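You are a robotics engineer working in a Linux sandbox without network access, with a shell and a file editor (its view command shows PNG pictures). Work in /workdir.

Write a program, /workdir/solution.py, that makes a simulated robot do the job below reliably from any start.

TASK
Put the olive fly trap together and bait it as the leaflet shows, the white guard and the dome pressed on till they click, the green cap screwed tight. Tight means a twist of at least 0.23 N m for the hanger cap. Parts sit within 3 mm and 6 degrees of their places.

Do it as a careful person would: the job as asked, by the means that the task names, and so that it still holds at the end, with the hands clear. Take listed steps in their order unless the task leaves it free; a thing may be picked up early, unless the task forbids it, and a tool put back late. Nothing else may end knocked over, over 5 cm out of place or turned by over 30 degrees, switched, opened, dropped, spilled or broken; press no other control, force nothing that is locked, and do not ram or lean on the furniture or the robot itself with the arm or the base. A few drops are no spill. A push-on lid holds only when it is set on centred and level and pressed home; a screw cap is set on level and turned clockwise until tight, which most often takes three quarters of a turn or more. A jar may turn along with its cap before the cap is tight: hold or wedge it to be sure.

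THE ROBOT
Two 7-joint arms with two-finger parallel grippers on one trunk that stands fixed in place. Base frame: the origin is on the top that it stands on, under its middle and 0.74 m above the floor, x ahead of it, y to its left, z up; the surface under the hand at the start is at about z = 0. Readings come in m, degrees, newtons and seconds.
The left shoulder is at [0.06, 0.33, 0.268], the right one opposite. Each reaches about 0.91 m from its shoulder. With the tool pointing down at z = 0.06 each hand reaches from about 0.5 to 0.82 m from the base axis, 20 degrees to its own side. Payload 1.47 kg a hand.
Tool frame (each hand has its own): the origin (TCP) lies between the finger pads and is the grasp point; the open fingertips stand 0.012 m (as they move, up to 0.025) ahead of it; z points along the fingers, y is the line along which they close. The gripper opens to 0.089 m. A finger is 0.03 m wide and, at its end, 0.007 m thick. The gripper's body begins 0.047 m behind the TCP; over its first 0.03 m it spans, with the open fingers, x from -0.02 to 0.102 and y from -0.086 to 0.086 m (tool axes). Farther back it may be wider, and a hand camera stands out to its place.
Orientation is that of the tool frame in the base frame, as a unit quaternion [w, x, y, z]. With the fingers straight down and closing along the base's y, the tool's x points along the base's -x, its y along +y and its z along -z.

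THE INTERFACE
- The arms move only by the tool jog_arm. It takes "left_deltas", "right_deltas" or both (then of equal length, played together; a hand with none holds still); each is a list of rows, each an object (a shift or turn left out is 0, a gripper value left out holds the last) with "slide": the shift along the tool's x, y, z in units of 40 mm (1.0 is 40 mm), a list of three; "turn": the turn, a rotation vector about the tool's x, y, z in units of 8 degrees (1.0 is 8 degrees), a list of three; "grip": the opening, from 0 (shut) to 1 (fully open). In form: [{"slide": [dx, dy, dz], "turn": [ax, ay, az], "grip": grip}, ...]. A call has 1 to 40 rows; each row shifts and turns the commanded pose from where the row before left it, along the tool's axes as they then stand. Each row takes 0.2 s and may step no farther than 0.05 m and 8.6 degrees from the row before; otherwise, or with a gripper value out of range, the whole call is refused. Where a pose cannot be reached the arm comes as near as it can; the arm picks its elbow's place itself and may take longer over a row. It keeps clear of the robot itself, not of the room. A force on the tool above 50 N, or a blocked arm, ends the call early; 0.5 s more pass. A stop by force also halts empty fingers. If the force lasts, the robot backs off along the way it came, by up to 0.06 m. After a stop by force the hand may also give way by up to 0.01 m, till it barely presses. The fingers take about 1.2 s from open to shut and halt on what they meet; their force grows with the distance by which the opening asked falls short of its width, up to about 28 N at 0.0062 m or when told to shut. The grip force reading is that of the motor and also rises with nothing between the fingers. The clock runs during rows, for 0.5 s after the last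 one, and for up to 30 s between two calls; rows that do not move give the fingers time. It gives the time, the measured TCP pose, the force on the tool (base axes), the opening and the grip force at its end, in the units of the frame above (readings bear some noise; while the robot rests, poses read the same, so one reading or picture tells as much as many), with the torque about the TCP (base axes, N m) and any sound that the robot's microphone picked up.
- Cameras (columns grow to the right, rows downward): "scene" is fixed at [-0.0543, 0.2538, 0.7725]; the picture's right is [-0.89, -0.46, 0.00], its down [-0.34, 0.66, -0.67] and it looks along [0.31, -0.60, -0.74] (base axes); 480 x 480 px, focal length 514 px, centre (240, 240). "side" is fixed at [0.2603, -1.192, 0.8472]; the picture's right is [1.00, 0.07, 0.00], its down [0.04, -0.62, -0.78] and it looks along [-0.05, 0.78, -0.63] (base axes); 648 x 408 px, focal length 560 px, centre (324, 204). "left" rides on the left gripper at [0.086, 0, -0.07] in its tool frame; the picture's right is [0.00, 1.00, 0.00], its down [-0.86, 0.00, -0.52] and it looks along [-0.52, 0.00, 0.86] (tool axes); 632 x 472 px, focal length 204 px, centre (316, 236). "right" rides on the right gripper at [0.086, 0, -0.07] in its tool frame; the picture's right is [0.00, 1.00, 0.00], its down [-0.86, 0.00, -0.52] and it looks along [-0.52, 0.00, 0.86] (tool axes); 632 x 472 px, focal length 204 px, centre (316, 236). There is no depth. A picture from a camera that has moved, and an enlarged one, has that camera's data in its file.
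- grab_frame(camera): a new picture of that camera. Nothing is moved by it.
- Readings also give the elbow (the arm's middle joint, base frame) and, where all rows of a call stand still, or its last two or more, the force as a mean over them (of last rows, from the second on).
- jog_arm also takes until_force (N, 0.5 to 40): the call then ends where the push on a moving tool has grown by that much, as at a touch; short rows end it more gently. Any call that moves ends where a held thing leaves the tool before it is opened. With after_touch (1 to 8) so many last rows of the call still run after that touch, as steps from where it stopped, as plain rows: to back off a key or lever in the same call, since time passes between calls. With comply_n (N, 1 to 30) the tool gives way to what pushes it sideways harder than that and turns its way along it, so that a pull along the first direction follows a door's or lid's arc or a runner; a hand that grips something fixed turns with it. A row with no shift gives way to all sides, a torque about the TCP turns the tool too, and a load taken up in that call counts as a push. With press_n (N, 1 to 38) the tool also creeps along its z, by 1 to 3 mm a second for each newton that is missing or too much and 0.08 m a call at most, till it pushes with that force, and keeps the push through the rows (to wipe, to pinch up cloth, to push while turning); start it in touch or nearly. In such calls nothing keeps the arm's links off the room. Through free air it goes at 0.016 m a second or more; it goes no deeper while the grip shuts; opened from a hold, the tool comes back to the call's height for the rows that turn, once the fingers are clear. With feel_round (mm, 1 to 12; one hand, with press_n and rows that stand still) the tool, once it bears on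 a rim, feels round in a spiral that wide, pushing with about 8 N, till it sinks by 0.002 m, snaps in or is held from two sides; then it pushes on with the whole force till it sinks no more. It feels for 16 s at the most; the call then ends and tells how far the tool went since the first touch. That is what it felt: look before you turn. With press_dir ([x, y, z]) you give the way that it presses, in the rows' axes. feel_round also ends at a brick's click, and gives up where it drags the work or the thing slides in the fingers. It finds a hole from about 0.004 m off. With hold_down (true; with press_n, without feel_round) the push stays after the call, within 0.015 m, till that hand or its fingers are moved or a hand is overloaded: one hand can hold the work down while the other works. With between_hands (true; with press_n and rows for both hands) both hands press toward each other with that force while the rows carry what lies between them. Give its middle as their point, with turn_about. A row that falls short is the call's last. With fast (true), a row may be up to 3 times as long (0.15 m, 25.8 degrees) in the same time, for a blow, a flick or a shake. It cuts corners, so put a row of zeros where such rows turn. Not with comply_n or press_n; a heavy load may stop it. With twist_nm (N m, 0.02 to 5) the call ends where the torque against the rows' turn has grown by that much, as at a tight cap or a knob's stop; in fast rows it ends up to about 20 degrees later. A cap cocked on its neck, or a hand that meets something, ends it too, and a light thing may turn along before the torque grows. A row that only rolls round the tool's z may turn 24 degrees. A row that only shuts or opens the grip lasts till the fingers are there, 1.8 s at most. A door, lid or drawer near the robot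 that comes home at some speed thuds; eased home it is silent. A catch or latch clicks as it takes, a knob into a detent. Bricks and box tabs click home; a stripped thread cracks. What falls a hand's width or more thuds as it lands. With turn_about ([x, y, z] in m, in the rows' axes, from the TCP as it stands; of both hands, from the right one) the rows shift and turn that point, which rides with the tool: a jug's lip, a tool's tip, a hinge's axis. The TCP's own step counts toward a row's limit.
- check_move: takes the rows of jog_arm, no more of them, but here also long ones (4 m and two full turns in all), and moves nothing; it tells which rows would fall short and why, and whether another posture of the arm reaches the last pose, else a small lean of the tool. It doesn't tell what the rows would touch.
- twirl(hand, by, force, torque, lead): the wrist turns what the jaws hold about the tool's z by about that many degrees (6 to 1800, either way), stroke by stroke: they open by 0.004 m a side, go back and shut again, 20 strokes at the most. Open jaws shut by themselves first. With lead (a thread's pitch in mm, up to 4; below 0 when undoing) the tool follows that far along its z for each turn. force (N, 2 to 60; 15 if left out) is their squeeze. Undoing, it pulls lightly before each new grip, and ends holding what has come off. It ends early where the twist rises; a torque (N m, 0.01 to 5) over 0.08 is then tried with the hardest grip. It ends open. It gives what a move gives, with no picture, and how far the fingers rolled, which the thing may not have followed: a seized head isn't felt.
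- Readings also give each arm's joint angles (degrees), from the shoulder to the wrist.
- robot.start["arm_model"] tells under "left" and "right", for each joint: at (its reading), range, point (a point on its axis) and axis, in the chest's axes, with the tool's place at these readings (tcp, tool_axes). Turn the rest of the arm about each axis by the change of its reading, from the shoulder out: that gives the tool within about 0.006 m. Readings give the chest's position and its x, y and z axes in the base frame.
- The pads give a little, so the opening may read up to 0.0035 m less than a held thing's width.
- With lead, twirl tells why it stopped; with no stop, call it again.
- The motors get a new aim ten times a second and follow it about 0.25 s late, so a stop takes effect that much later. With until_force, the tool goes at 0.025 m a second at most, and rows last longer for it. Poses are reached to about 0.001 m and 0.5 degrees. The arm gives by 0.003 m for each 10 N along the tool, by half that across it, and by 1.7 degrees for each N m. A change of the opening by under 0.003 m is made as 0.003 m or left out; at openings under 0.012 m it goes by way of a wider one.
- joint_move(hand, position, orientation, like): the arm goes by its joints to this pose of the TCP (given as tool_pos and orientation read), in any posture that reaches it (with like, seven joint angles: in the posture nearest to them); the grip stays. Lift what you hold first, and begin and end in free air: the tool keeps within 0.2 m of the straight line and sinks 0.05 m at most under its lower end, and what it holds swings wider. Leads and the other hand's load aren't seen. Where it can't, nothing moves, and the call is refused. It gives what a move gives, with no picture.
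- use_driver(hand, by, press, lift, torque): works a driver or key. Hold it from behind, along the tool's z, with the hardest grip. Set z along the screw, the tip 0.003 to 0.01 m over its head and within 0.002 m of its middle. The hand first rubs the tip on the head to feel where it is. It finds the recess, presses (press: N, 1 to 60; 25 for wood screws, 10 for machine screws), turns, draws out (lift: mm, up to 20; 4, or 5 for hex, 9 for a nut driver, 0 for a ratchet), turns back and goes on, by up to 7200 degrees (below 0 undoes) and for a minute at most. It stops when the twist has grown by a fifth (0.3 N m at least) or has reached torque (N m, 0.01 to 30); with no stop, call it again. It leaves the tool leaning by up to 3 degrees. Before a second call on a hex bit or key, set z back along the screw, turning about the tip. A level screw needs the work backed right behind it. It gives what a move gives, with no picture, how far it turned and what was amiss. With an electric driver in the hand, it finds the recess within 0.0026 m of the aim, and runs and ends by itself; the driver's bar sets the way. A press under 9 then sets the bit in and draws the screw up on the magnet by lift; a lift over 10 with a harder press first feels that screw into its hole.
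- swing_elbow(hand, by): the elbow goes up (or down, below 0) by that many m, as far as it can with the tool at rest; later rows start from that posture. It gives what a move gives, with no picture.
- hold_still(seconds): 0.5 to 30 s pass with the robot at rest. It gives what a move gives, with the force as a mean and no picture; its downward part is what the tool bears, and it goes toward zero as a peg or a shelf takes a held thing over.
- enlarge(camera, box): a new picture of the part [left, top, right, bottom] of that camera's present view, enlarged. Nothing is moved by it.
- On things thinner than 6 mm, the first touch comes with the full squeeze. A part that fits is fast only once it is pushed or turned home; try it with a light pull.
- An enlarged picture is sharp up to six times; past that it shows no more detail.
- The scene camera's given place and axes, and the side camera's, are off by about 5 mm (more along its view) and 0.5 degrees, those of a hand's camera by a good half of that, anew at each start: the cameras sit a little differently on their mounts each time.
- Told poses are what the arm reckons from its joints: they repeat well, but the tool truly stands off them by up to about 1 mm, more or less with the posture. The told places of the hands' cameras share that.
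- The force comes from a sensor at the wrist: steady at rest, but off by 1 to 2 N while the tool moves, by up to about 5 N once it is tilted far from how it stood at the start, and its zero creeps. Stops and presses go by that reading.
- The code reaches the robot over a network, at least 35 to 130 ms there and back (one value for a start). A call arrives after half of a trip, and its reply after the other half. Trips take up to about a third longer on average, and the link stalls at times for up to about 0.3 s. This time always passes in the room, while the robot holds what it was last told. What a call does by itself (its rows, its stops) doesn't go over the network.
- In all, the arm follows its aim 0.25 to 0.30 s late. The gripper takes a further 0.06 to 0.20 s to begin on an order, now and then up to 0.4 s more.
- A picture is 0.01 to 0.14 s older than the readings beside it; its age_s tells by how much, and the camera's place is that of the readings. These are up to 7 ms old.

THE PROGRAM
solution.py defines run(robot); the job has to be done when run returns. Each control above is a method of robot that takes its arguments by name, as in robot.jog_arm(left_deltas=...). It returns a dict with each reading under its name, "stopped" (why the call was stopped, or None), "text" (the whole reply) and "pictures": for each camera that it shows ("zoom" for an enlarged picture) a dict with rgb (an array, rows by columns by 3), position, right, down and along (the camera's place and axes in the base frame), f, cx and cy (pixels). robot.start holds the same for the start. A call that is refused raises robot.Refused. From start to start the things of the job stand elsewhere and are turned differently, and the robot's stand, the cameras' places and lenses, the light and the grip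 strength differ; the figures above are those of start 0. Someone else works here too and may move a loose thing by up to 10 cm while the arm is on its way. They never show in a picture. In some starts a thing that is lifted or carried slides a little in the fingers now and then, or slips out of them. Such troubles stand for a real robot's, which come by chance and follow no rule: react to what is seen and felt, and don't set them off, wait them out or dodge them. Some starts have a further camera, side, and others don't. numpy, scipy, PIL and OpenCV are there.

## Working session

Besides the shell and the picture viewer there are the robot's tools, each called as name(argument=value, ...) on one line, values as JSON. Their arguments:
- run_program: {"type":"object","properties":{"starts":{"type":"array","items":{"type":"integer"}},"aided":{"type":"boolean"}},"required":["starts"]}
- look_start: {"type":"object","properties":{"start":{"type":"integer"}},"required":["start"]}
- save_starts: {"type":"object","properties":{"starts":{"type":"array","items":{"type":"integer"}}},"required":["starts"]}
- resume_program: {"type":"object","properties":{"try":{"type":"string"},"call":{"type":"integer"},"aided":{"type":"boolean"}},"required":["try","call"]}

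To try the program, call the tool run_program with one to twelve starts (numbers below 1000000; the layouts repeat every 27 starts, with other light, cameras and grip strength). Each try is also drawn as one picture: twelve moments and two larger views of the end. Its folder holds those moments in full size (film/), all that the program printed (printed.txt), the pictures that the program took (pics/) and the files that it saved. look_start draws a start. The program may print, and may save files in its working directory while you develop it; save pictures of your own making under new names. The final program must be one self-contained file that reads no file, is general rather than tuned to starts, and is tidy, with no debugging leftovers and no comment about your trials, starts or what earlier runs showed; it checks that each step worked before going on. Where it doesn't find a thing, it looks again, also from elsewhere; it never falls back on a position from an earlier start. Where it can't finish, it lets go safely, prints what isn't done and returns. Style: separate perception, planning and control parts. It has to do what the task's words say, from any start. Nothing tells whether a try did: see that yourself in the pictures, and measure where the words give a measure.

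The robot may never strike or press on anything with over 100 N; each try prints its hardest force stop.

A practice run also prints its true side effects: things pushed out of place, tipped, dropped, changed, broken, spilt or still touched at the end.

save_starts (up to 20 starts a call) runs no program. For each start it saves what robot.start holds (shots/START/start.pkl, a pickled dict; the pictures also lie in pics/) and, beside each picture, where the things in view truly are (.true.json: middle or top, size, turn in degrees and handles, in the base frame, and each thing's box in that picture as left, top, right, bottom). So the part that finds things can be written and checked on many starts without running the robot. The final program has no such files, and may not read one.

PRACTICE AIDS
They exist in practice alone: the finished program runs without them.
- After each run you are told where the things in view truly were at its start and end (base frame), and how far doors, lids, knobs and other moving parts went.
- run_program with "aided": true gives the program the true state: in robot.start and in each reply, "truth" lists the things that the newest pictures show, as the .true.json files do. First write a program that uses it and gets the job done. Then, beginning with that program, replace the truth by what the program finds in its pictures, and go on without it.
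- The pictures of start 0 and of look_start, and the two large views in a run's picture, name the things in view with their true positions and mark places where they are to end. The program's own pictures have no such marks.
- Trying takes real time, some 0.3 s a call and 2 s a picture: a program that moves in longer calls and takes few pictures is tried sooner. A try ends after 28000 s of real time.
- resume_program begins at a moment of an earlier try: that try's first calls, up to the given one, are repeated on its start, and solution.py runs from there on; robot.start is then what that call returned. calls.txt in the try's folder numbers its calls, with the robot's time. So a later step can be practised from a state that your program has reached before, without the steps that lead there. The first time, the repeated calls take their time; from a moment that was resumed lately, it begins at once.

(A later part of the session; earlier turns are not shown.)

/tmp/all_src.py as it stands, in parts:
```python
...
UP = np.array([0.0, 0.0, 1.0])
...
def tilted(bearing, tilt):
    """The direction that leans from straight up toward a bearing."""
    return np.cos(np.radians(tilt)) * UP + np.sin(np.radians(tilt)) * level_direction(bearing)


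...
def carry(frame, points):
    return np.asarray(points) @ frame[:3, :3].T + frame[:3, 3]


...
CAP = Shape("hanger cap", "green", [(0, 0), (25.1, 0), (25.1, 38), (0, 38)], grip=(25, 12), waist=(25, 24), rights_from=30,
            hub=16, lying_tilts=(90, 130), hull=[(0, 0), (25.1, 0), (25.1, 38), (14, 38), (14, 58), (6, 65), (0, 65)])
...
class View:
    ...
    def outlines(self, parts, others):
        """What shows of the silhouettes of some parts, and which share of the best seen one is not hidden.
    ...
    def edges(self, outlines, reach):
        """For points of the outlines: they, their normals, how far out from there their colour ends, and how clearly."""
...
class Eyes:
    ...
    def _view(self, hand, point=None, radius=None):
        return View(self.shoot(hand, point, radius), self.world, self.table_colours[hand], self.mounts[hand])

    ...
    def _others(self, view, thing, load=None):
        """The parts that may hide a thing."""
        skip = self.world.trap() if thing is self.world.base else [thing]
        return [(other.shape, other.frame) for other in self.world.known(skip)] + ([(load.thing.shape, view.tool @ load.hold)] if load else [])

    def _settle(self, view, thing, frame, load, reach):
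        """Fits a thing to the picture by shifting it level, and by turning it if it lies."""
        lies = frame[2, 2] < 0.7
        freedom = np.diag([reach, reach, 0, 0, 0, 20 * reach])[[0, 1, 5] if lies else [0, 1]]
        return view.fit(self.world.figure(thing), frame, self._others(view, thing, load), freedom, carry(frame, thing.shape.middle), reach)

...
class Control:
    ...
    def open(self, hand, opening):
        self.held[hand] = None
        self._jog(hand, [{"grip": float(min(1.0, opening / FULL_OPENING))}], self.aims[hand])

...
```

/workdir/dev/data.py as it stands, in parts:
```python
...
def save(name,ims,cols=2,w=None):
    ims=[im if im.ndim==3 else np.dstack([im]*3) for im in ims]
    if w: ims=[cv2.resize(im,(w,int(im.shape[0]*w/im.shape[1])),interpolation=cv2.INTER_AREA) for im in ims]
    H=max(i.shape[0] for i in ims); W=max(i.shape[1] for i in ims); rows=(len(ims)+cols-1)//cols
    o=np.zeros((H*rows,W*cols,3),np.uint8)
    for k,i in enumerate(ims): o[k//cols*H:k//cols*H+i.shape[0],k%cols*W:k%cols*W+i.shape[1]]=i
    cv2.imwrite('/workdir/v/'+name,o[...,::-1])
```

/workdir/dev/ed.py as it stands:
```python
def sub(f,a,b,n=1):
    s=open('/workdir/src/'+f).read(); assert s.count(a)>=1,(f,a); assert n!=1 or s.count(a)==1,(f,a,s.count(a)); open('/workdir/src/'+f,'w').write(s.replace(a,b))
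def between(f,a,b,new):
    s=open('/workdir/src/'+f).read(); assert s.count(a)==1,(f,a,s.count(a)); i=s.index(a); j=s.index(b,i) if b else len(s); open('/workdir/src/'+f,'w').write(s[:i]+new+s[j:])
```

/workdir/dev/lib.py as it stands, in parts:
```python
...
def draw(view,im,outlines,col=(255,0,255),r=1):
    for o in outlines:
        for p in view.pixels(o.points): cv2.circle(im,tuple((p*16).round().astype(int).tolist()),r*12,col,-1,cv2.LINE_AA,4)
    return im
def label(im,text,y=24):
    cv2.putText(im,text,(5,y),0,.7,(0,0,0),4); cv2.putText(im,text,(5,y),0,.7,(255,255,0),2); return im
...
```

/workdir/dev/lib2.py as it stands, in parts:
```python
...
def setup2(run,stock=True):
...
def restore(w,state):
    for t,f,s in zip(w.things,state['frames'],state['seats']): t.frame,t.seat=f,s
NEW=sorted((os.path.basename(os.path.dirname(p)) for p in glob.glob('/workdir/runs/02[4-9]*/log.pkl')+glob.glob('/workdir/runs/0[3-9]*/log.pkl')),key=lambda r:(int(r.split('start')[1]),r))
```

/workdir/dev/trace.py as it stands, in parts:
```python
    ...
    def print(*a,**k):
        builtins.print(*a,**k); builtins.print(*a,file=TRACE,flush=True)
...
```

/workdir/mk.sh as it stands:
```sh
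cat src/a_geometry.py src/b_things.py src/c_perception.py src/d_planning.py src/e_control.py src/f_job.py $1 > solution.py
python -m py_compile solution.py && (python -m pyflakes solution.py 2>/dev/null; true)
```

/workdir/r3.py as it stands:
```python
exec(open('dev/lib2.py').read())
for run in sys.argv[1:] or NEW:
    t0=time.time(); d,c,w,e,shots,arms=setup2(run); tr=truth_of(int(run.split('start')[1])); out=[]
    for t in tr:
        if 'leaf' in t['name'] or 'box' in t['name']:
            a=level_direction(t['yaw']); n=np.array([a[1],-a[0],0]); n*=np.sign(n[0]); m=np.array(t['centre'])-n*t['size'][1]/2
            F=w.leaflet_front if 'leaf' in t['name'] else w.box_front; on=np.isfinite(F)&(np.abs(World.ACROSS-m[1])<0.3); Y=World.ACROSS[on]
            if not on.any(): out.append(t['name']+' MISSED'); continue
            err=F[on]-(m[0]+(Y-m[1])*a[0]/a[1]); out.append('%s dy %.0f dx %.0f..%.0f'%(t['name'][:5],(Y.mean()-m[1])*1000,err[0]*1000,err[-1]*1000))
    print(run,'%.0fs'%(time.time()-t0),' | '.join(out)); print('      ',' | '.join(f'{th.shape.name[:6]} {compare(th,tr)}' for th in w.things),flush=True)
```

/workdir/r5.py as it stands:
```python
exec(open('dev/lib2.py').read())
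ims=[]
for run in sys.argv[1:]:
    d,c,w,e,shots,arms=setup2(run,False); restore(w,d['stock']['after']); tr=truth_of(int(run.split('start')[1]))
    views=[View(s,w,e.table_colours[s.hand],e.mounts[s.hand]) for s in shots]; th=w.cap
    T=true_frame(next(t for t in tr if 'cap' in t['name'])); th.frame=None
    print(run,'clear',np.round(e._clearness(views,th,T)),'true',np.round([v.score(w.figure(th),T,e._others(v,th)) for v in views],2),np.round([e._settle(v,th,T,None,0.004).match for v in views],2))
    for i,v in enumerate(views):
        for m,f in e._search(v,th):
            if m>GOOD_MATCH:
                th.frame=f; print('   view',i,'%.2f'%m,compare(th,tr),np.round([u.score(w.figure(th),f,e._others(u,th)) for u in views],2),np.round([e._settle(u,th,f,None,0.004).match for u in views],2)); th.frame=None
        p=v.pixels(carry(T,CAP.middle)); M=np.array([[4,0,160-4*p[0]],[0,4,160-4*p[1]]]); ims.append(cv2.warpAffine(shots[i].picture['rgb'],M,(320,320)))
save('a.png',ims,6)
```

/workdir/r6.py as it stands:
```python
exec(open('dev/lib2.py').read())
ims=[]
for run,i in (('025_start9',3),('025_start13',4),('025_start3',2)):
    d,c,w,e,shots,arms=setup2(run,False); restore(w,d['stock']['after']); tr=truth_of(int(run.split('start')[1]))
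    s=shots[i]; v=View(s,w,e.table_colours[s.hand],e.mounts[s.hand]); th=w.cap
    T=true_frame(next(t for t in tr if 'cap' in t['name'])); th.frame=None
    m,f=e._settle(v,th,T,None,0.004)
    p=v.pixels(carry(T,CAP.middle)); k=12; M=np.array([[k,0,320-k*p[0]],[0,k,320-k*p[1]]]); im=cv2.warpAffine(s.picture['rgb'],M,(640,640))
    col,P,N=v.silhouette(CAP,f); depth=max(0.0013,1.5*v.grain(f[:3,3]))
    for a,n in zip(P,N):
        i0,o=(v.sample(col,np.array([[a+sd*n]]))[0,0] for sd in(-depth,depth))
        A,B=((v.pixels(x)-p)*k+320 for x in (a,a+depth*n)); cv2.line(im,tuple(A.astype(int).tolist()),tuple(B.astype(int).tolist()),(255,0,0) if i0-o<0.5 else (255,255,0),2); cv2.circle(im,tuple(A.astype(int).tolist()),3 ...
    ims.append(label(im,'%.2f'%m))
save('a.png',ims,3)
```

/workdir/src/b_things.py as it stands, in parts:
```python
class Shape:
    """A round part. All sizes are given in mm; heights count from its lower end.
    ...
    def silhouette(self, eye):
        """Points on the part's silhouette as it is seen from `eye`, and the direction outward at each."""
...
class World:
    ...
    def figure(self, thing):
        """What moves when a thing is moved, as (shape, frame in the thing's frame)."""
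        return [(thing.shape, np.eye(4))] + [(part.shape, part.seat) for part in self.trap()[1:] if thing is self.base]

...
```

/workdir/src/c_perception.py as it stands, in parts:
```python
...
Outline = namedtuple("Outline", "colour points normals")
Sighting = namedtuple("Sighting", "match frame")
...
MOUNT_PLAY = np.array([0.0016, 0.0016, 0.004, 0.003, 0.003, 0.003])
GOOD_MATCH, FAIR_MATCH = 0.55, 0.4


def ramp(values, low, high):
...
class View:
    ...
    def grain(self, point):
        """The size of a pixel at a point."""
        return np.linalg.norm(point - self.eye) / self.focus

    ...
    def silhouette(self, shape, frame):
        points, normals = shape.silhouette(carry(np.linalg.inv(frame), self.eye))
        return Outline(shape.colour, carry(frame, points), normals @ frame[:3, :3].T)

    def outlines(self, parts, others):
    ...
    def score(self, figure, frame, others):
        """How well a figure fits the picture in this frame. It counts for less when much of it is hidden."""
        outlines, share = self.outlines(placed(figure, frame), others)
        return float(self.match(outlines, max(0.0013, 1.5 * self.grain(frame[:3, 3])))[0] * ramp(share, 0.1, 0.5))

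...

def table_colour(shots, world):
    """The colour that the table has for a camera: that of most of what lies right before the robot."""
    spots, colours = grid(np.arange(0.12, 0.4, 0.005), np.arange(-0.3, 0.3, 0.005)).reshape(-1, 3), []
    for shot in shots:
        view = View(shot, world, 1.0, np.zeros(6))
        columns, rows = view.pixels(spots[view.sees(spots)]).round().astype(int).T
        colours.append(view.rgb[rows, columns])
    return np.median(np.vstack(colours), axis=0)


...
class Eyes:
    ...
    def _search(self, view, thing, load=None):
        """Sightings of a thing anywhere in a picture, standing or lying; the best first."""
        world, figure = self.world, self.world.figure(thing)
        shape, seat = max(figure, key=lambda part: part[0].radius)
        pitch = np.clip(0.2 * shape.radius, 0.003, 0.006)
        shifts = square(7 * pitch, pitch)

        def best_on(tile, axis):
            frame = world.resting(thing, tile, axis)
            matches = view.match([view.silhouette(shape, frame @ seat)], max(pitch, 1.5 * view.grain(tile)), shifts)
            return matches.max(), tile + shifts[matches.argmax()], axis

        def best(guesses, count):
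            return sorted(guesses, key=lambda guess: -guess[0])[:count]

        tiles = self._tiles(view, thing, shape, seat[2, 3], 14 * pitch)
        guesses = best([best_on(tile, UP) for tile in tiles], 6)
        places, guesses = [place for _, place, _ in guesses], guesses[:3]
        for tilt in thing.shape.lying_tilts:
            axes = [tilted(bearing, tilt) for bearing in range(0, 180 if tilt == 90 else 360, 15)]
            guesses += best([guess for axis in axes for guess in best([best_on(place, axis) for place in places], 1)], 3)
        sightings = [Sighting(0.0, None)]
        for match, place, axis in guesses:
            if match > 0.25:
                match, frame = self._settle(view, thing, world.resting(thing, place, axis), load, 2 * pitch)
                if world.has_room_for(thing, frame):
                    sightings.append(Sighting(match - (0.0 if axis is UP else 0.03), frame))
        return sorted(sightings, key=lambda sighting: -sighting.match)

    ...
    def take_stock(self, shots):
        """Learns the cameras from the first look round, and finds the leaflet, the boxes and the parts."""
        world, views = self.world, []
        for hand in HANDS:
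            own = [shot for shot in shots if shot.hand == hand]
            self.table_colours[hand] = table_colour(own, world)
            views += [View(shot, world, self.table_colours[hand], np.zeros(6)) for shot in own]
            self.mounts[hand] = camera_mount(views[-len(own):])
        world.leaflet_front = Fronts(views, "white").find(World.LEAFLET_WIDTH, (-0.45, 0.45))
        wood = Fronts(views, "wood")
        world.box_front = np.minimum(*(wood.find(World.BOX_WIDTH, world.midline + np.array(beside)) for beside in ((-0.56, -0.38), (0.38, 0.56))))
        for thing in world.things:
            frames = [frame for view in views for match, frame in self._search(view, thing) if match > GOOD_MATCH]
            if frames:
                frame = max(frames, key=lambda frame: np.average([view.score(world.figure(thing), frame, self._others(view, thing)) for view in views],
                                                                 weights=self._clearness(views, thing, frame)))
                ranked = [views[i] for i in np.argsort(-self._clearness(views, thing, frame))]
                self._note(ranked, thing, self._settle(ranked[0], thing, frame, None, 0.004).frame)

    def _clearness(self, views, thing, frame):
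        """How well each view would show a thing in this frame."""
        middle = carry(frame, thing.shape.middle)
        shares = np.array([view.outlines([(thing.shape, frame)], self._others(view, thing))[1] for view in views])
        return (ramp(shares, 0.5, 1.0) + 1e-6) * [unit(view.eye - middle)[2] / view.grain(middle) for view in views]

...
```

```bash
cd /workdir && cat > r7.py <<'E'
exec(open('dev/lib2.py').read())
# radial residuals of the cap's outline in close views, as a function of the position on the section
rows=[];ims=[]
for run in NEW:
    d,c,w,e,shots,arms=setup2(run,False)
    for i,l in enumerate(d['log']):
        if l['tag'] not in('watch',) or l.get('thing')!=2 or l.get('load') or l['after']['frames'][2] is None: continue
        c.l=l; restore(w,l['after']); v=e._view(l['hand']); f=w.cap.frame
        if abs(f[2,2])>0.2: continue
        m,f=e._settle(v,w.cap,f,None,0.003)
        if m<0.8: continue
        O,_=v.outlines([(CAP,f)],e._others(v,w.cap)); P,N,off,wt=v.edges(O,0.004)
        L=carry(np.linalg.inv(f),P); Nl=N@f[:3,:3]
        rows+= [(np.hypot(*p[:2]),p[2],n[2],o,t) for p,n,o,t in zip(L,Nl,off,wt)]
        if len(ims)<12: ims.append(label(draw(v,rgb(l).copy(),O,r=1),'%s %.2f'%(run[4:],m)))
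R=np.array(rows); R=R[R[:,4]>0.8]
for name,sel in (('low end',R[:,1]<0.0005),('top end',R[:,1]>0.0375),('side low',(R[:,1]>0.001)&(R[:,1]<0.012)),('side mid',(R[:,1]>0.012)&(R[:,1]<0.026)),('side top',(R[:,1]>0.026)&(R[:,1]<0.037))):
    S=R[sel]; print(name,len(S),np.round(np.percentile(S[:,3],[20,50,80])*1000,2))
    if 'end' in name:
        for a,b in((0,.3),(.3,.6),(.6,.85),(.85,1.01)):
            T=S[(np.abs(S[:,2])>=a)&(np.abs(S[:,2])<b)]
            if len(T): print('    nz',a,b,len(T),np.round(np.percentile(T[:,3],[20,50,80])*1000,2))
save('a.png',ims,4,474)
E
python r7.py
```

```text
low end 839 [-0.31  0.03  0.29]
    nz 0 0.3 381 [-0.38  0.04  0.33]
    nz 0.3 0.6 258 [-0.41 -0.03  0.3 ]
    nz 0.6 0.85 137 [-0.18  0.05  0.2 ]
    nz 0.85 1.01 63 [-0.1   0.11  0.19]
top end 682 [-0.21  0.    0.28]
    nz 0 0.3 258 [-0.32 -0.04  0.27]
    nz 0.3 0.6 282 [-0.21 -0.08  0.14]
    nz 0.6 0.85 97 [0.04 0.2  0.52]
    nz 0.85 1.01 45 [0.71 1.18 2.01]
side low 270 [0.1  0.32 0.52]
side mid 315 [0.14 0.39 0.62]
side top 270 [0.17 0.43 0.62]
```

View /workdir/v/a.png

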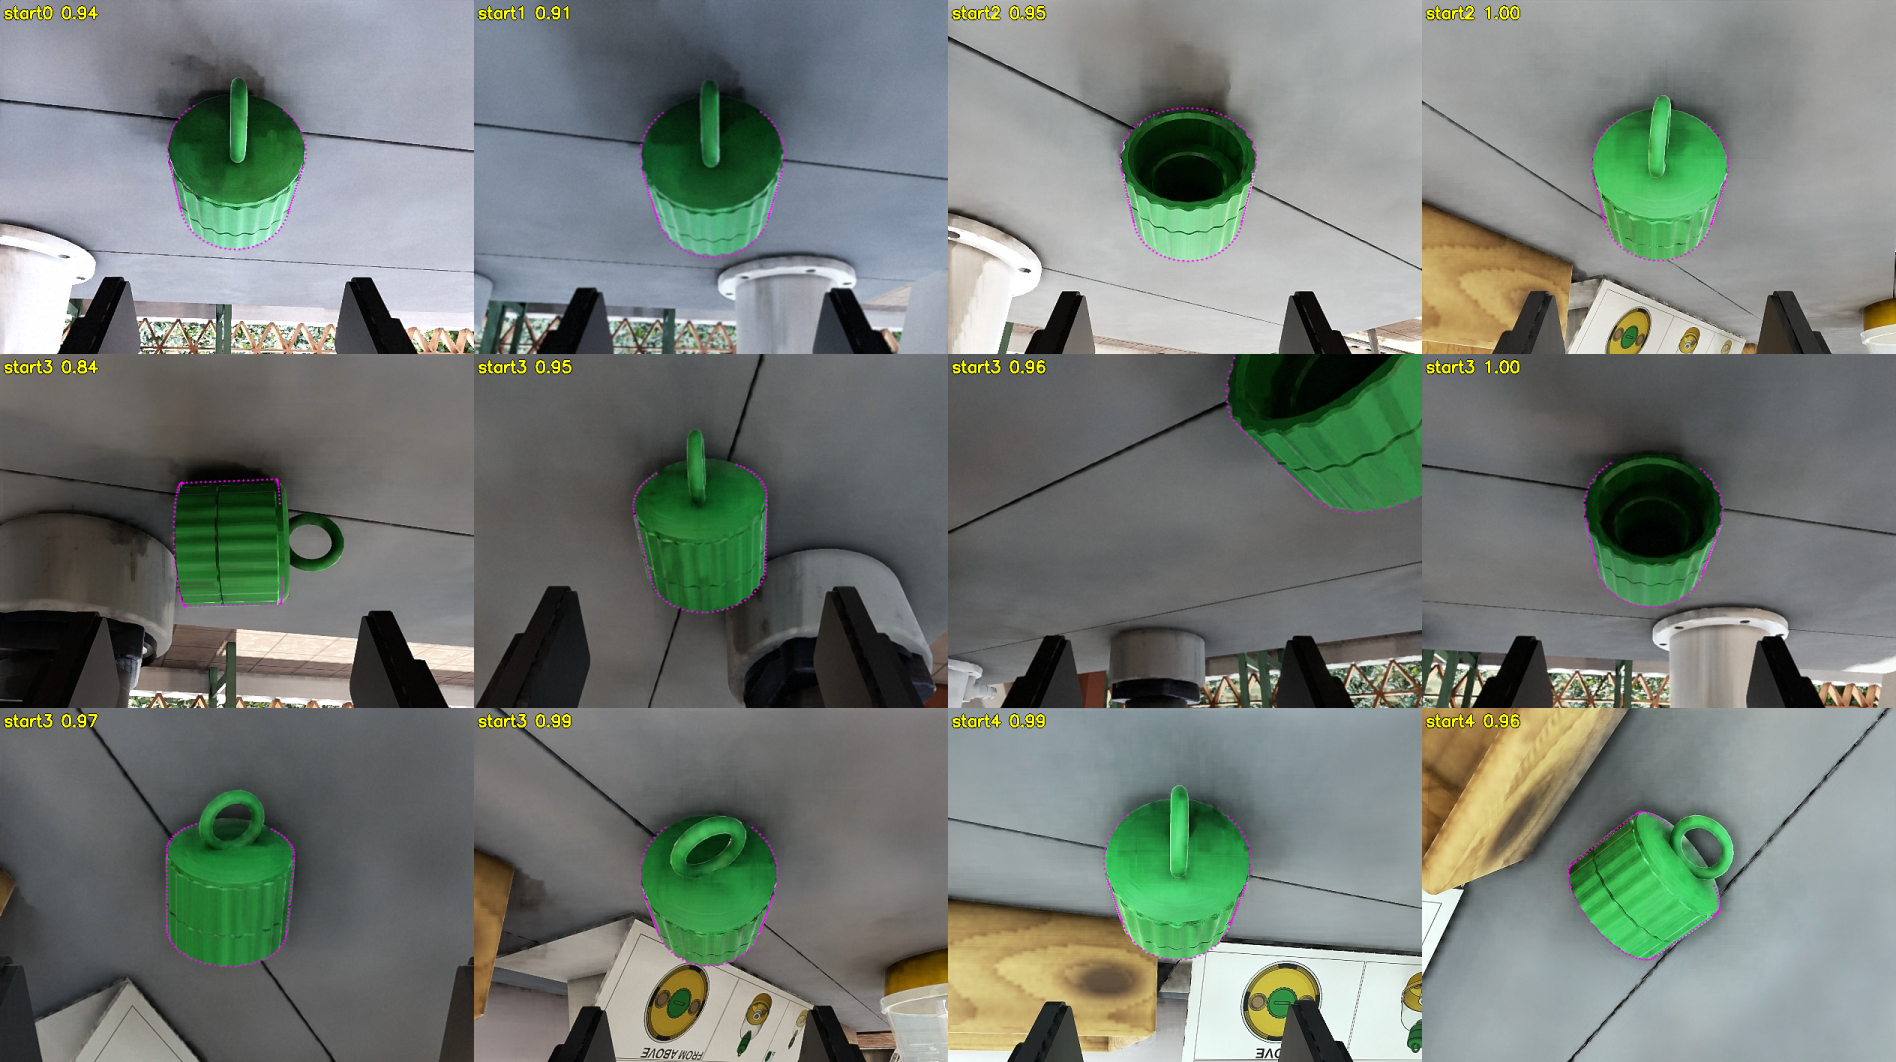

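```bash
cd /workdir && python - <<'E'
exec(open('dev/ed.py').read())
between('b_things','CAP = Shape(','RING_SEAT,','''CAP = Shape("hanger cap", "green", [(0, 0), (25.3, 0), (25.3, 38), (21.5, 40.5), (0, 40.5)], grip=(25, 12), waist=(25, 24),
            hull=[(0, 0), (25.3, 0), (25.3, 38), (21.5, 40.5), (14, 40.6), (14, 58), (6, 65), (0, 65)],
            hub=16, lying_tilts=(90, 130), rights_from=30)

''')
E
cat dev/ed.py; grep -n -A4 "^CAP = " src/b_things.py; python r3.py 2>&1 | grep -v "^0" | sed 's/.*hanger/hanger/' | cut -d'|' -f1
```

```text
def sub(f,a,b,n=1):
    s=open('/workdir/src/'+f).read(); assert s.count(a)>=1,(f,a); assert n!=1 or s.count(a)==1,(f,a,s.count(a)); open('/workdir/src/'+f,'w').write(s.replace(a,b))
def between(f,a,b,new):
    s=open('/workdir/src/'+f).read(); assert s.count(a)==1,(f,a,s.count(a)); i=s.index(a); j=s.index(b,i) if b else len(s); open('/workdir/src/'+f,'w').write(s[:i]+new+s[j:])
100:CAP = Shape("hanger cap", "green", [(0, 0), (25.1, 0), (25.1, 38), (0, 38)], grip=(25, 12), waist=(25, 24), rights_from=30,
101-            hub=16, lying_tilts=(90, 130), hull=[(0, 0), (25.1, 0), (25.1, 38), (14, 38), (14, 58), (6, 65), (0, 65)])
102-
103-RING_SEAT, RING_HEIGHT, BOWL_FLOOR = 0.041, 0.009, 0.004
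104-
hanger 1.1 h3 
hanger 1.0 h-6 
hanger 1.9 h1 
hanger 18.7 h-94 
hanger 0.7 h4 
hanger 0.6 h-2 
hanger 1.0 h2 
hanger 3.1 h-4 
hanger 1.4 h-5 
hanger 13.7 TILT(130/90) 
hanger 1.1 h-1 
hanger 2.6 TILT(130/90) 
hanger 0.7 h-1 
hanger 9.7 TILT(0/90) Traceback (most recent call last):
  File "<stdin>", line 2, in <module>
  File "<string>", line 4, in between
FileNotFoundError: [Errno 2] No such file or directory: '/workdir/src/b_things'
```

```bash
cd /workdir && python - <<'E'
exec(open('dev/ed.py').read())
between('b_things.py','CAP = Shape(','RING_SEAT,','''CAP = Shape("hanger cap", "green", [(0, 0), (25.3, 0), (25.3, 38), (21.5, 40.5), (0, 40.5)], grip=(25, 12), waist=(25, 24),
            hull=[(0, 0), (25.3, 0), (25.3, 38), (21.5, 40.5), (14, 40.6), (14, 58), (6, 65), (0, 65)],
            hub=16, lying_tilts=(90, 130), rights_from=30)

''')
E
python r3.py 2>&1 | grep -v "^0" | sed 's/.*hanger/hanger/' | cut -d'|' -f1; python r5.py 025_start3 025_start9 025_start11 025_start13
```

```text
hanger 1.0 h2 
hanger 1.3 h-2 
hanger 0.9 h2 
hanger 14.3 TILT(0/90) 
hanger 2.3 h7 
hanger 2.5 h-2 
hanger 0.9 h1 
hanger 0.5 h-3 
hanger 1.1 h-2 
hanger 2.8 h0 
hanger 1.4 h2 
hanger 2.5 TILT(130/90) 
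hanger 1.0 h-2 
hanger 9.5 TILT(0/90) 
025_start3 clear [ 19. 176. 351. 128.  81. 343.] true [0.97 0.91 0.59 0.88 0.92 0.63] [0.99 0.92 0.76 0.98 0.98 0.74]
   view 0 0.97 27.8 h173 [1.   0.88 0.52 0.75 0.73 0.51] [1.   0.89 0.67 0.94 0.86 0.67]
   view 0 0.96 21.3 TILT(130/90) [0.99 0.44 0.18 0.25 0.26 0.16] [0.99 0.63 0.56 0.58 0.73 0.51]
   view 0 0.96 27.4 h168 [0.99 0.87 0.57 0.72 0.65 0.54] [0.99 0.88 0.69 0.9  0.81 0.67]
   view 0 0.96 20.6 TILT(130/90) [0.99 0.42 0.18 0.26 0.29 0.17] [0.99 0.65 0.59 0.6  0.73 0.56]
   view 0 0.96 20.4 TILT(130/90) [0.99 0.41 0.18 0.27 0.27 0.18] [0.99 0.65 0.6  0.62 0.7  0.56]
   view 0 0.95 30.2 h-179 [0.98 0.8  0.44 0.81 0.86 0.35] [0.98 0.9  0.68 0.99 0.91 0.6 ]
   view 0 0.92 6.5 TILT(0/90) [0.92 0.61 0.19 0.38 0.19 0.18] [0.93 0.87 0.19 0.64 0.52 0.82]
   view 0 0.92 6.4 TILT(0/90) [0.92 0.8  0.2  0.5  0.3  0.31] [0.92 0.86 0.83 0.87 0.58 0.82]
   view 1 0.91 25.8 h-176 [0.99 0.94 0.64 0.73 0.86 0.48] [0.99 0.93 0.69 0.98 0.89 0.58]
   view 1 0.88 18.5 TILT(130/90) [0.74 0.91 0.19 0.26 0.22 0.2 ] [0.96 0.9  0.76 0.68 0.68 0.78]
   view 1 0.87 21.9 TILT(130/90) [0.79 0.9  0.24 0.17 0.23 0.26] [0.94 0.9  0.83 0.76 0.64 0.73]
   view 1 0.87 26.3 h176 [1.   0.9  0.59 0.78 0.79 0.55] [1.   0.9  0.7  0.96 0.88 0.65]
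   view 1 0.86 9.3 TILT(0/90) [0.89 0.86 0.25 0.5  0.45 0.48] [0.93 0.86 0.83 0.89 0.59 0.82]
   view 1 0.86 23.5 TILT(130/90) [0.82 0.89 0.4  0.18 0.23 0.38] [0.9  0.89 0.59 0.76 0.64 0.52]
   view 1 0.85 26.3 h168 [0.99 0.88 0.63 0.76 0.71 0.58] [0.99 0.88 0.68 0.9  0.82 0.67]
   view 2 0.85 19.0 h86 [0.86 0.65 0.88 0.44 0.52 0.81] [0.9  0.69 0.88 0.71 0.59 0.87]
   view 2 0.85 18.7 h85 [0.86 0.65 0.88 0.36 0.54 0.81] [0.9  0.71 0.88 0.7  0.6  0.87]
   view 2 0.83 14.4 TILT(0/90) [0.78 0.64 0.83 0.79 0.51 0.71] [0.89 0.84 0.83 0.93 0.65 0.82]
   view 2 0.78 14.4 TILT(130/90) [0.72 0.74 0.81 0.48 0.44 0.78] [0.96 0.92 0.8  0.75 0.64 0.81]
   view 2 0.67 0.1 TILT(130/90) [0.66 0.63 0.7  0.52 0.6  0.63] [0.87 0.73 0.7  0.8  0.75 0.65]
   view 2 0.67 2.2 TILT(130/90) [0.53 0.59 0.7  0.41 0.51 0.64] [0.79 0.72 0.69 0.85 0.7  0.63]
   view 2 0.66 23.5 h173 [0.99 0.92 0.69 0.75 0.73 0.65] [0.99 0.9  0.68 0.93 0.84 0.67]
   view 3 0.97 25.3 TILT(0/90) [0.31 0.09 0.09 0.97 0.6  0.09] [0.78 0.77 0.83 0.96 0.67 0.82]
   view 3 0.96 23.8 TILT(0/90) [0.38 0.11 0.1  0.96 0.65 0.09] [0.8  0.79 0.83 0.96 0.67 0.82]
   view 3 0.96 30.6 h180 [0.9  0.67 0.41 0.99 0.8  0.34] [0.98 0.89 0.67 0.99 0.91 0.62]
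   view 3 0.95 30.2 h176 [0.89 0.69 0.4  0.98 0.8  0.37] [0.99 0.89 0.68 0.98 0.9  0.65]
   view 3 0.95 3.2 TILT(130/90) [0.56 0.38 0.26 0.98 0.24 0.25] [0.64 0.6  0.51 0.98 0.81 0.48]
   view 3 0.95 2.9 TILT(130/90) [0.53 0.36 0.18 0.98 0.34 0.23] [0.62 0.6  0.5  0.98 0.82 0.45]
   view 3 0.94 3.5 TILT(130/90) [0.45 0.31 0.15 0.97 0.42 0.24] [0.62 0.6  0.47 0.97 0.78 0.46]
   view 3 0.92 29.9 h172 [0.87 0.71 0.43 0.95 0.76 0.38] [1.   0.88 0.68 0.96 0.88 0.66]
   view 4 0.87 26.4 h-176 [0.99 0.93 0.63 0.86 0.9  0.52] [0.98 0.93 0.68 0.98 0.89 0.59]
   view 4 0.84 27.3 TILT(130/90) [0.9  0.54 0.5  0.4  0.87 0.42] [0.93 0.79 0.61 0.65 0.87 0.63]
   view 4 0.77 8.1 TILT(130/90) [0.83 0.58 0.56 0.62 0.8  0.47] [0.96 0.71 0.63 0.76 0.8  0.63]
   view 4 0.70 12.4 TILT(130/90) [0.78 0.36 0.31 0.6  0.73 0.24] [0.81 0.65 0.59 0.88 0.73 0.57]
   view 4 0.66 20.3 TILT(0/90) [0.58 0.21 0.13 0.88 0.66 0.11] [0.82 0.8  0.83 0.95 0.65 0.82]
   view 4 0.60 35.0 TILT(0/90) [0.22 0.09 0.11 0.43 0.6  0.12] [0.65 0.76 0.77 0.97 0.7  0.53]
   view 5 0.84 18.3 h87 [0.8  0.68 0.81 0.44 0.49 0.87] [0.89 0.7  0.88 0.7  0.57 0.87]
   view 5 0.84 18.5 h88 [0.8  0.68 0.8  0.45 0.48 0.87] [0.89 0.69 0.88 0.73 0.57 0.87]
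   view 5 0.84 18.1 h86 [0.8  0.68 0.81 0.43 0.5  0.87] [0.89 0.7  0.88 0.65 0.59 0.87]
   view 5 0.82 11.8 TILT(0/90) [0.87 0.76 0.72 0.71 0.46 0.82] [0.9  0.85 0.83 0.91 0.65 0.82]
   view 5 0.82 12.0 TILT(0/90) [0.86 0.76 0.72 0.71 0.49 0.82] [0.9  0.85 0.83 0.92 0.65 0.82]
   view 5 0.78 13.0 TILT(130/90) [0.64 0.68 0.76 0.52 0.45 0.81] [0.95 0.92 0.79 0.74 0.65 0.81]
   view 5 0.77 12.7 TILT(130/90) [0.63 0.69 0.76 0.51 0.45 0.8 ] [0.95 0.92 0.79 0.74 0.64 0.8 ]
   view 5 0.62 1.5 TILT(130/90) [0.58 0.58 0.68 0.43 0.52 0.65] [0.85 0.73 0.7  0.79 0.75 0.65]
025_start9 clear [  0.   0.   0. 486. 287.   0.] true [0.   0.   0.   0.43 0.67 0.59] [0.   0.   0.   0.68 0.98 0.79]
   view 3 0.76 11.5 TILT(0/90) [0.   0.   0.   0.76 0.42 0.29] [0.   0.   0.   0.76 0.57 0.49]
   view 3 0.73 13.8 TILT(130/90) [0.   0.   0.   0.76 0.55 0.52] [0.   0.   0.   0.76 0.57 0.58]
   view 3 0.69 3.2 h-0 [0.   0.   0.   0.72 0.95 0.71] [0.   0.   0.   0.7  0.98 0.82]
   view 3 0.66 16.5 h92 [0.   0.   0.   0.69 0.37 0.13] [0.   0.   0.   0.69 0.68 0.25]
   view 3 0.57 25.4 TILT(130/90) [0.   0.   0.   0.6  0.49 0.34] [0.   0.   0.   0.6  0.53 0.32]
   view 4 0.95 4.8 h-0 [0.   0.   0.   0.57 0.98 0.76] [0.   0.   0.   0.7  0.98 0.83]
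   view 4 0.95 4.8 h1 [0.   0.   0.   0.58 0.98 0.73] [0.   0.   0.   0.69 0.98 0.79]
   view 4 0.95 5.2 h4 [0.   0.   0.   0.54 0.98 0.72] [0.   0.   0.   0.68 0.98 0.75]
   view 4 0.79 6.2 TILT(130/90) [0.   0.   0.   0.3  0.82 0.68] [0.   0.   0.   0.44 0.82 0.68]
   view 4 0.78 7.9 TILT(130/90) [0.   0.   0.   0.33 0.81 0.76] [0.   0.   0.   0.41 0.81 0.72]
   view 4 0.76 9.1 TILT(130/90) [0.   0.   0.   0.34 0.79 0.74] [0.   0.   0.   0.47 0.78 0.7 ]
   view 4 0.58 22.8 TILT(0/90) [0.   0.   0.   0.12 0.58 0.48] [0.   0.   0.   0.76 0.58 0.63]
   view 4 0.58 22.8 TILT(0/90) [0.   0.   0.   0.12 0.58 0.48] [0.   0.   0.   0.76 0.58 0.63]
   view 5 0.96 13.1 h-10 [0.   0.   0.   0.07 0.21 0.99] [0.   0.   0.   0.65 0.93 0.98]
   view 5 0.89 35.0 TILT(0/90) [0.   0.   0.   0.05 0.22 0.89] [0.   0.   0.   0.06 0.44 0.89]
   view 5 0.81 25.4 TILT(130/90) [0.   0.   0.   0.28 0.56 0.84] [0.   0.   0.   0.54 0.57 0.84]
   view 5 0.70 7.0 TILT(130/90) [0.   0.   0.   0.42 0.71 0.73] [0.   0.   0.   0.51 0.78 0.71]
   view 5 0.67 8.0 TILT(130/90) [0.   0.   0.   0.43 0.67 0.7 ] [0.   0.   0.   0.62 0.72 0.7 ]
025_start11 clear [  0.   0.   0. 296. 248.   0.] true [0.   0.   0.   0.82 0.89 0.69] [0.   0.   0.   0.88 0.91 0.66]
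   view 3 0.88 2.4 TILT(130/90) [0.   0.   0.   0.91 0.8  0.13] [0.   0.   0.   0.91 0.81 0.31]
   view 3 0.88 2.9 TILT(130/90) [0.   0.   0.   0.91 0.75 0.13] [0.   0.   0.   0.91 0.8  0.32]
   view 3 0.87 4.0 TILT(130/90) [0.   0.   0.   0.9  0.72 0.13] [0.   0.   0.   0.9  0.76 0.36]
   view 3 0.74 26.9 h-175 [0.   0.   0.   0.77 0.82 0.73] [0.   0.   0.   0.77 0.89 0.71]
   view 3 0.74 27.1 h-173 [0.   0.   0.   0.77 0.79 0.7 ] [0.   0.   0.   0.77 0.88 0.7 ]
   view 3 0.70 22.7 h-100 [0.   0.   0.   0.73 0.49 0.53] [0.   0.   0.   0.73 0.72 0.75]
   view 3 0.57 16.8 TILT(0/90) [0.   0.   0.   0.57 0.29 0.36] [0.   0.   0.   0.57 0.78 0.61]
   view 3 0.56 16.5 TILT(0/90) [0.   0.   0.   0.56 0.33 0.45] [0.   0.   0.   0.57 0.77 0.61]
   view 3 0.56 16.4 TILT(0/90) [0.   0.   0.   0.56 0.33 0.46] [0.   0.   0.   0.57 0.77 0.61]
   view 4 0.89 24.1 h170 [0.   0.   0.   0.69 0.92 0.69] [0.   0.   0.   0.74 0.92 0.7 ]
   view 4 0.88 24.4 h178 [0.   0.   0.   0.76 0.91 0.75] [0.   0.   0.   0.77 0.91 0.75]
   view 4 0.84 24.1 h-174 [0.   0.   0.   0.74 0.87 0.72] [0.   0.   0.   0.78 0.88 0.71]
   view 4 0.83 22.1 TILT(130/90) [0.   0.   0.   0.63 0.86 0.46] [0.   0.   0.   0.71 0.86 0.5 ]
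   view 4 0.83 22.5 TILT(130/90) [0.   0.   0.   0.67 0.86 0.47] [0.   0.   0.   0.76 0.86 0.53]
   view 4 0.78 19.7 TILT(130/90) [0.   0.   0.   0.55 0.81 0.39] [0.   0.   0.   0.58 0.81 0.4 ]
   view 4 0.75 6.7 TILT(0/90) [0.   0.   0.   0.24 0.75 0.43] [0.   0.   0.   0.56 0.75 0.72]
   view 4 0.75 6.5 TILT(0/90) [0.   0.   0.   0.24 0.75 0.46] [0.   0.   0.   0.56 0.75 0.72]
   view 5 0.73 3.9 TILT(0/90) [0.   0.   0.   0.21 0.64 0.73] [0.   0.   0.   0.55 0.74 0.73]
025_start13 clear [  0.   0.   0. 293. 460. 145.] true [0.   0.   0.   0.82 0.59 0.79] [0.   0.   0.   0.84 0.67 0.9 ]
   view 3 0.70 21.2 h-177 [0.   0.   0.   0.73 0.55 0.63] [0.   0.   0.   0.73 0.56 0.86]
   view 3 0.69 20.7 h172 [0.   0.   0.   0.72 0.54 0.8 ] [0.   0.   0.   0.71 0.58 0.9 ]
   view 3 0.66 20.4 h168 [0.   0.   0.   0.69 0.54 0.84] [0.   0.   0.   0.69 0.59 0.89]
   view 3 0.63 9.5 TILT(0/90) [0.   0.   0.   0.63 0.79 0.91] [0.   0.   0.   0.63 0.79 0.9 ]
   view 3 0.59 11.6 TILT(0/90) [0.   0.   0.   0.59 0.67 0.84] [0.   0.   0.   0.61 0.79 0.91]
   view 3 0.57 24.3 TILT(130/90) [0.   0.   0.   0.6  0.22 0.57] [0.   0.   0.   0.6  0.48 0.75]
   view 3 0.57 24.8 TILT(130/90) [0.   0.   0.   0.6  0.34 0.34] [0.   0.   0.   0.6  0.61 0.87]
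   view 4 0.79 16.3 h91 [0.   0.   0.   0.39 0.82 0.57] [0.   0.   0.   0.54 0.81 0.78]
   view 4 0.79 9.5 TILT(0/90) [0.   0.   0.   0.63 0.79 0.91] [0.   0.   0.   0.63 0.79 0.9 ]
   view 4 0.77 16.1 h89 [0.   0.   0.   0.38 0.8  0.58] [0.   0.   0.   0.54 0.81 0.76]
   view 4 0.72 15.1 TILT(130/90) [0.   0.   0.   0.55 0.75 0.34] [0.   0.   0.   0.55 0.74 0.75]
   view 4 0.72 14.8 TILT(130/90) [0.   0.   0.   0.52 0.75 0.36] [0.   0.   0.   0.54 0.75 0.74]
   view 4 0.71 13.4 TILT(130/90) [0.   0.   0.   0.5  0.74 0.31] [0.   0.   0.   0.58 0.74 0.52]
   view 5 0.92 15.2 TILT(130/90) [0.   0.   0.   0.29 0.19 0.95] [0.   0.   0.   0.53 0.52 0.95]
   view 5 0.90 8.0 TILT(0/90) [0.   0.   0.   0.66 0.73 0.9 ] [0.   0.   0.   0.64 0.79 0.9 ]
   view 5 0.90 7.4 TILT(0/90) [0.   0.   0.   0.67 0.69 0.9 ] [0.   0.   0.   0.64 0.79 0.9 ]
   view 5 0.89 25.6 h169 [0.   0.   0.   0.6  0.52 0.92] [0.   0.   0.   0.69 0.59 0.91]
   view 5 0.88 26.3 h171 [0.   0.   0.   0.57 0.49 0.91] [0.   0.   0.   0.7  0.6  0.92]
   view 5 0.88 14.1 TILT(130/90) [0.   0.   0.   0.29 0.24 0.91] [0.   0.   0.   0.57 0.46 0.91]
   view 5 0.84 25.2 h104 [0.   0.   0.   0.4  0.29 0.87] [0.   0.   0.   0.55 0.8  0.87]
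   view 5 0.77 36.0 TILT(130/90) [0.   0.   0.   0.1  0.22 0.8 ] [0.   0.   0.   0.59 0.58 0.84]
```

```bash
cd /workdir && python r6.py
```

```text
(no output)
```

View /workdir/v/a.png

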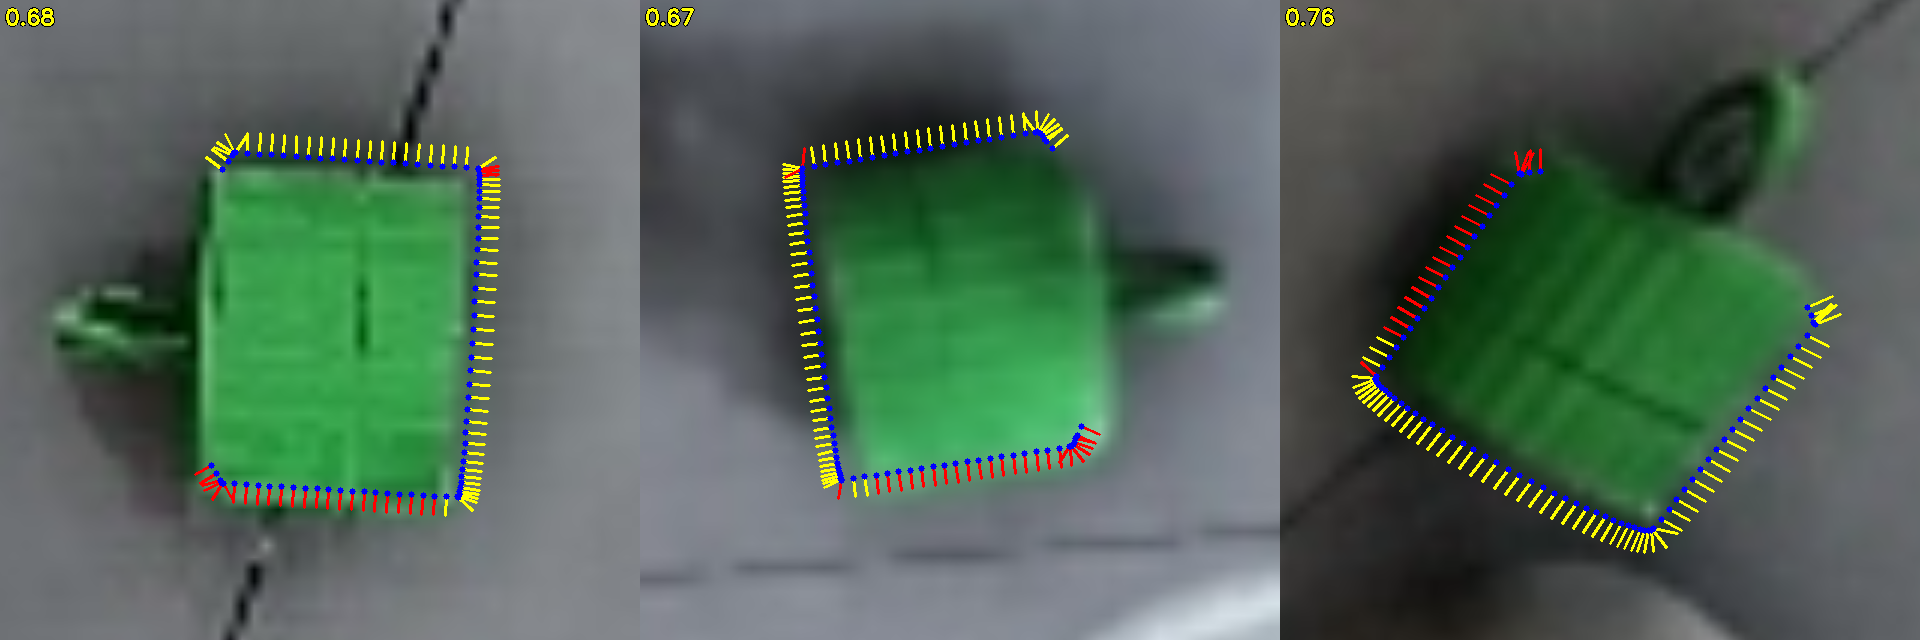

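```bash
cd /workdir && python - <<'E'
exec(open('dev/ed.py').read())
sub('b_things.py','(25.3, ','(25.1, ',2)
sub('c_perception.py','''        points, normals = shape.silhouette(carry(np.linalg.inv(frame), self.eye))
        return Outline(shape.colour, carry(frame, points), normals @ frame[:3, :3].T)''','''        points, normals = shape.silhouette(carry(np.linalg.inv(frame), self.eye))
        points = points + BLEED.get(shape.colour, 0.0) * self.grain(frame[:3, 3]) * normals
        return Outline(shape.colour, carry(frame, points), normals @ frame[:3, :3].T)''')
sub('c_perception.py','GOOD_MATCH, FAIR_MATCH = 0.55, 0.4\n','GOOD_MATCH, FAIR_MATCH = 0.55, 0.4\nBLEED = {"green": 1.1}  # pixels by which a strong colour shows beyond its part\n')
sub('c_perception.py','''        for tilt in thing.shape.lying_tilts:
            axes = [tilted(bearing, tilt) for bearing in range(0, 180 if tilt == 90 else 360, 15)]''','''        for tilt in thing.shape.lying_tilts:
            axes = [tilted(bearing, tilt) for bearing in range(0, 180 if thing.shape.reversible else 360, 15)]''')
sub('c_perception.py','''Sighting(match - (0.0 if axis is UP else 0.03), frame)''','''Sighting(match - oddness(frame), frame)''')
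sub('c_perception.py','''def table_colour(''','''def oddness(frame):
    """By how much a part has to fit better to be taken as lying, or as lying nose down, rather than as standing."""
    return 0.03 * (frame[2, 2] < 0.7) + 0.04 * (frame[2, 2] < -0.3)


def table_colour(''')
between('c_perception.py','''                frame = max(frames, key=lambda frame: np.average(''','''                ranked = [views''','''                frame = max(frames, key=lambda frame: self._agreement(views, thing, frame))
''')
sub('c_perception.py','''    def _clearness(self''','''    def _agreement(self, views, thing, frame):
        """How well a thing in this frame fits all views."""
        scores = [view.score(self.world.figure(thing), frame, self._others(view, thing)) for view in views]
        return np.average(scores, weights=self._clearness(views, thing, frame)) - oddness(frame)

    def _clearness(self''')
E
python r3.py 2>&1 | grep -v "^0" | cut -c1-200
```

```text
       base 0.6 y0.2 | dome 1.2 | hanger 2.5 h0 | lure c 1.2 | scent  1.0 | bee gu 1.2 | tablet 1.5 | tablet 1.4
       base 1.9 y-0.6 | dome 1.8 | hanger 0.7 h1 | lure c 1.0 | scent  0.2 | bee gu 0.5 | tablet 1.7 | tablet 2.3
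       base 2.0 y1.0 | dome 2.0 | hanger 2.4 h2 | lure c 1.1 | scent  1.1 | bee gu 0.6 | tablet 0.9 | tablet 2.3
       base 3.2 y-0.6 | dome 2.6 | hanger 0.9 h-0 | lure c 2.1 | scent  0.9 | bee gu 1.7 | tablet 0.3 | tablet 0.5
       base 2.4 y1.7 | dome 1.7 | hanger 1.6 h-0 | lure c 3.7 | scent  2.4 | bee gu 1.3 | tablet 2.4 | tablet 1.5
       base 3.9 y-1.8 | dome 3.1 | hanger 1.1 h0 | lure c 3.7 | scent  0.8 | bee gu 2.0 | tablet 2.5 | tablet 1.1
       base 3.3 y1.0 | dome 1.1 | hanger 1.7 h-3 | lure c 5.4 | scent  2.1 | bee gu 0.5 | tablet 1.5 | tablet 2.9
       base 3.5 y-0.6 | dome 1.6 | hanger 1.4 h2 | lure c 0.4 | scent  0.3 | bee gu 0.3 | tablet 2.2 | tablet 0.9
       base 2.8 y3.1 | dome 1.2 | hanger 1.2 h-1 | lure c 2.8 | scent  0.9 | bee gu 0.2 | tablet 0.4 | tablet 0.8
       base 2.4 y-0.9 | dome 4.3 | hanger 3.2 h1 | lure c 2.7 | scent  2.4 | bee gu 2.3 | tablet 3.0 | tablet 2.9
       base 2.0 y-34.5 | dome 1.2 | hanger 1.6 h0 | lure c 0.2 | scent  1.0 | bee gu 0.5 | tablet 1.2 | tablet 1.0
       base 2.1 y-0.1 | dome 1.6 | hanger 0.6 h0 | lure c 3.4 | scent  0.7 | bee gu 0.3 | tablet 1.7 | tablet 1.3
       base 2.5 y-0.1 | dome 0.3 | hanger 0.7 h-4 | lure c 2.1 | scent  1.3 | bee gu 0.3 | tablet 1.3 | tablet 0.1
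       base 2.5 y-10.6 | dome 1.4 | hanger 0.7 h-1 | lure c 1.4 | scent  0.5 | bee gu 1.6 | tablet 1.8 | tablet 0.2
```

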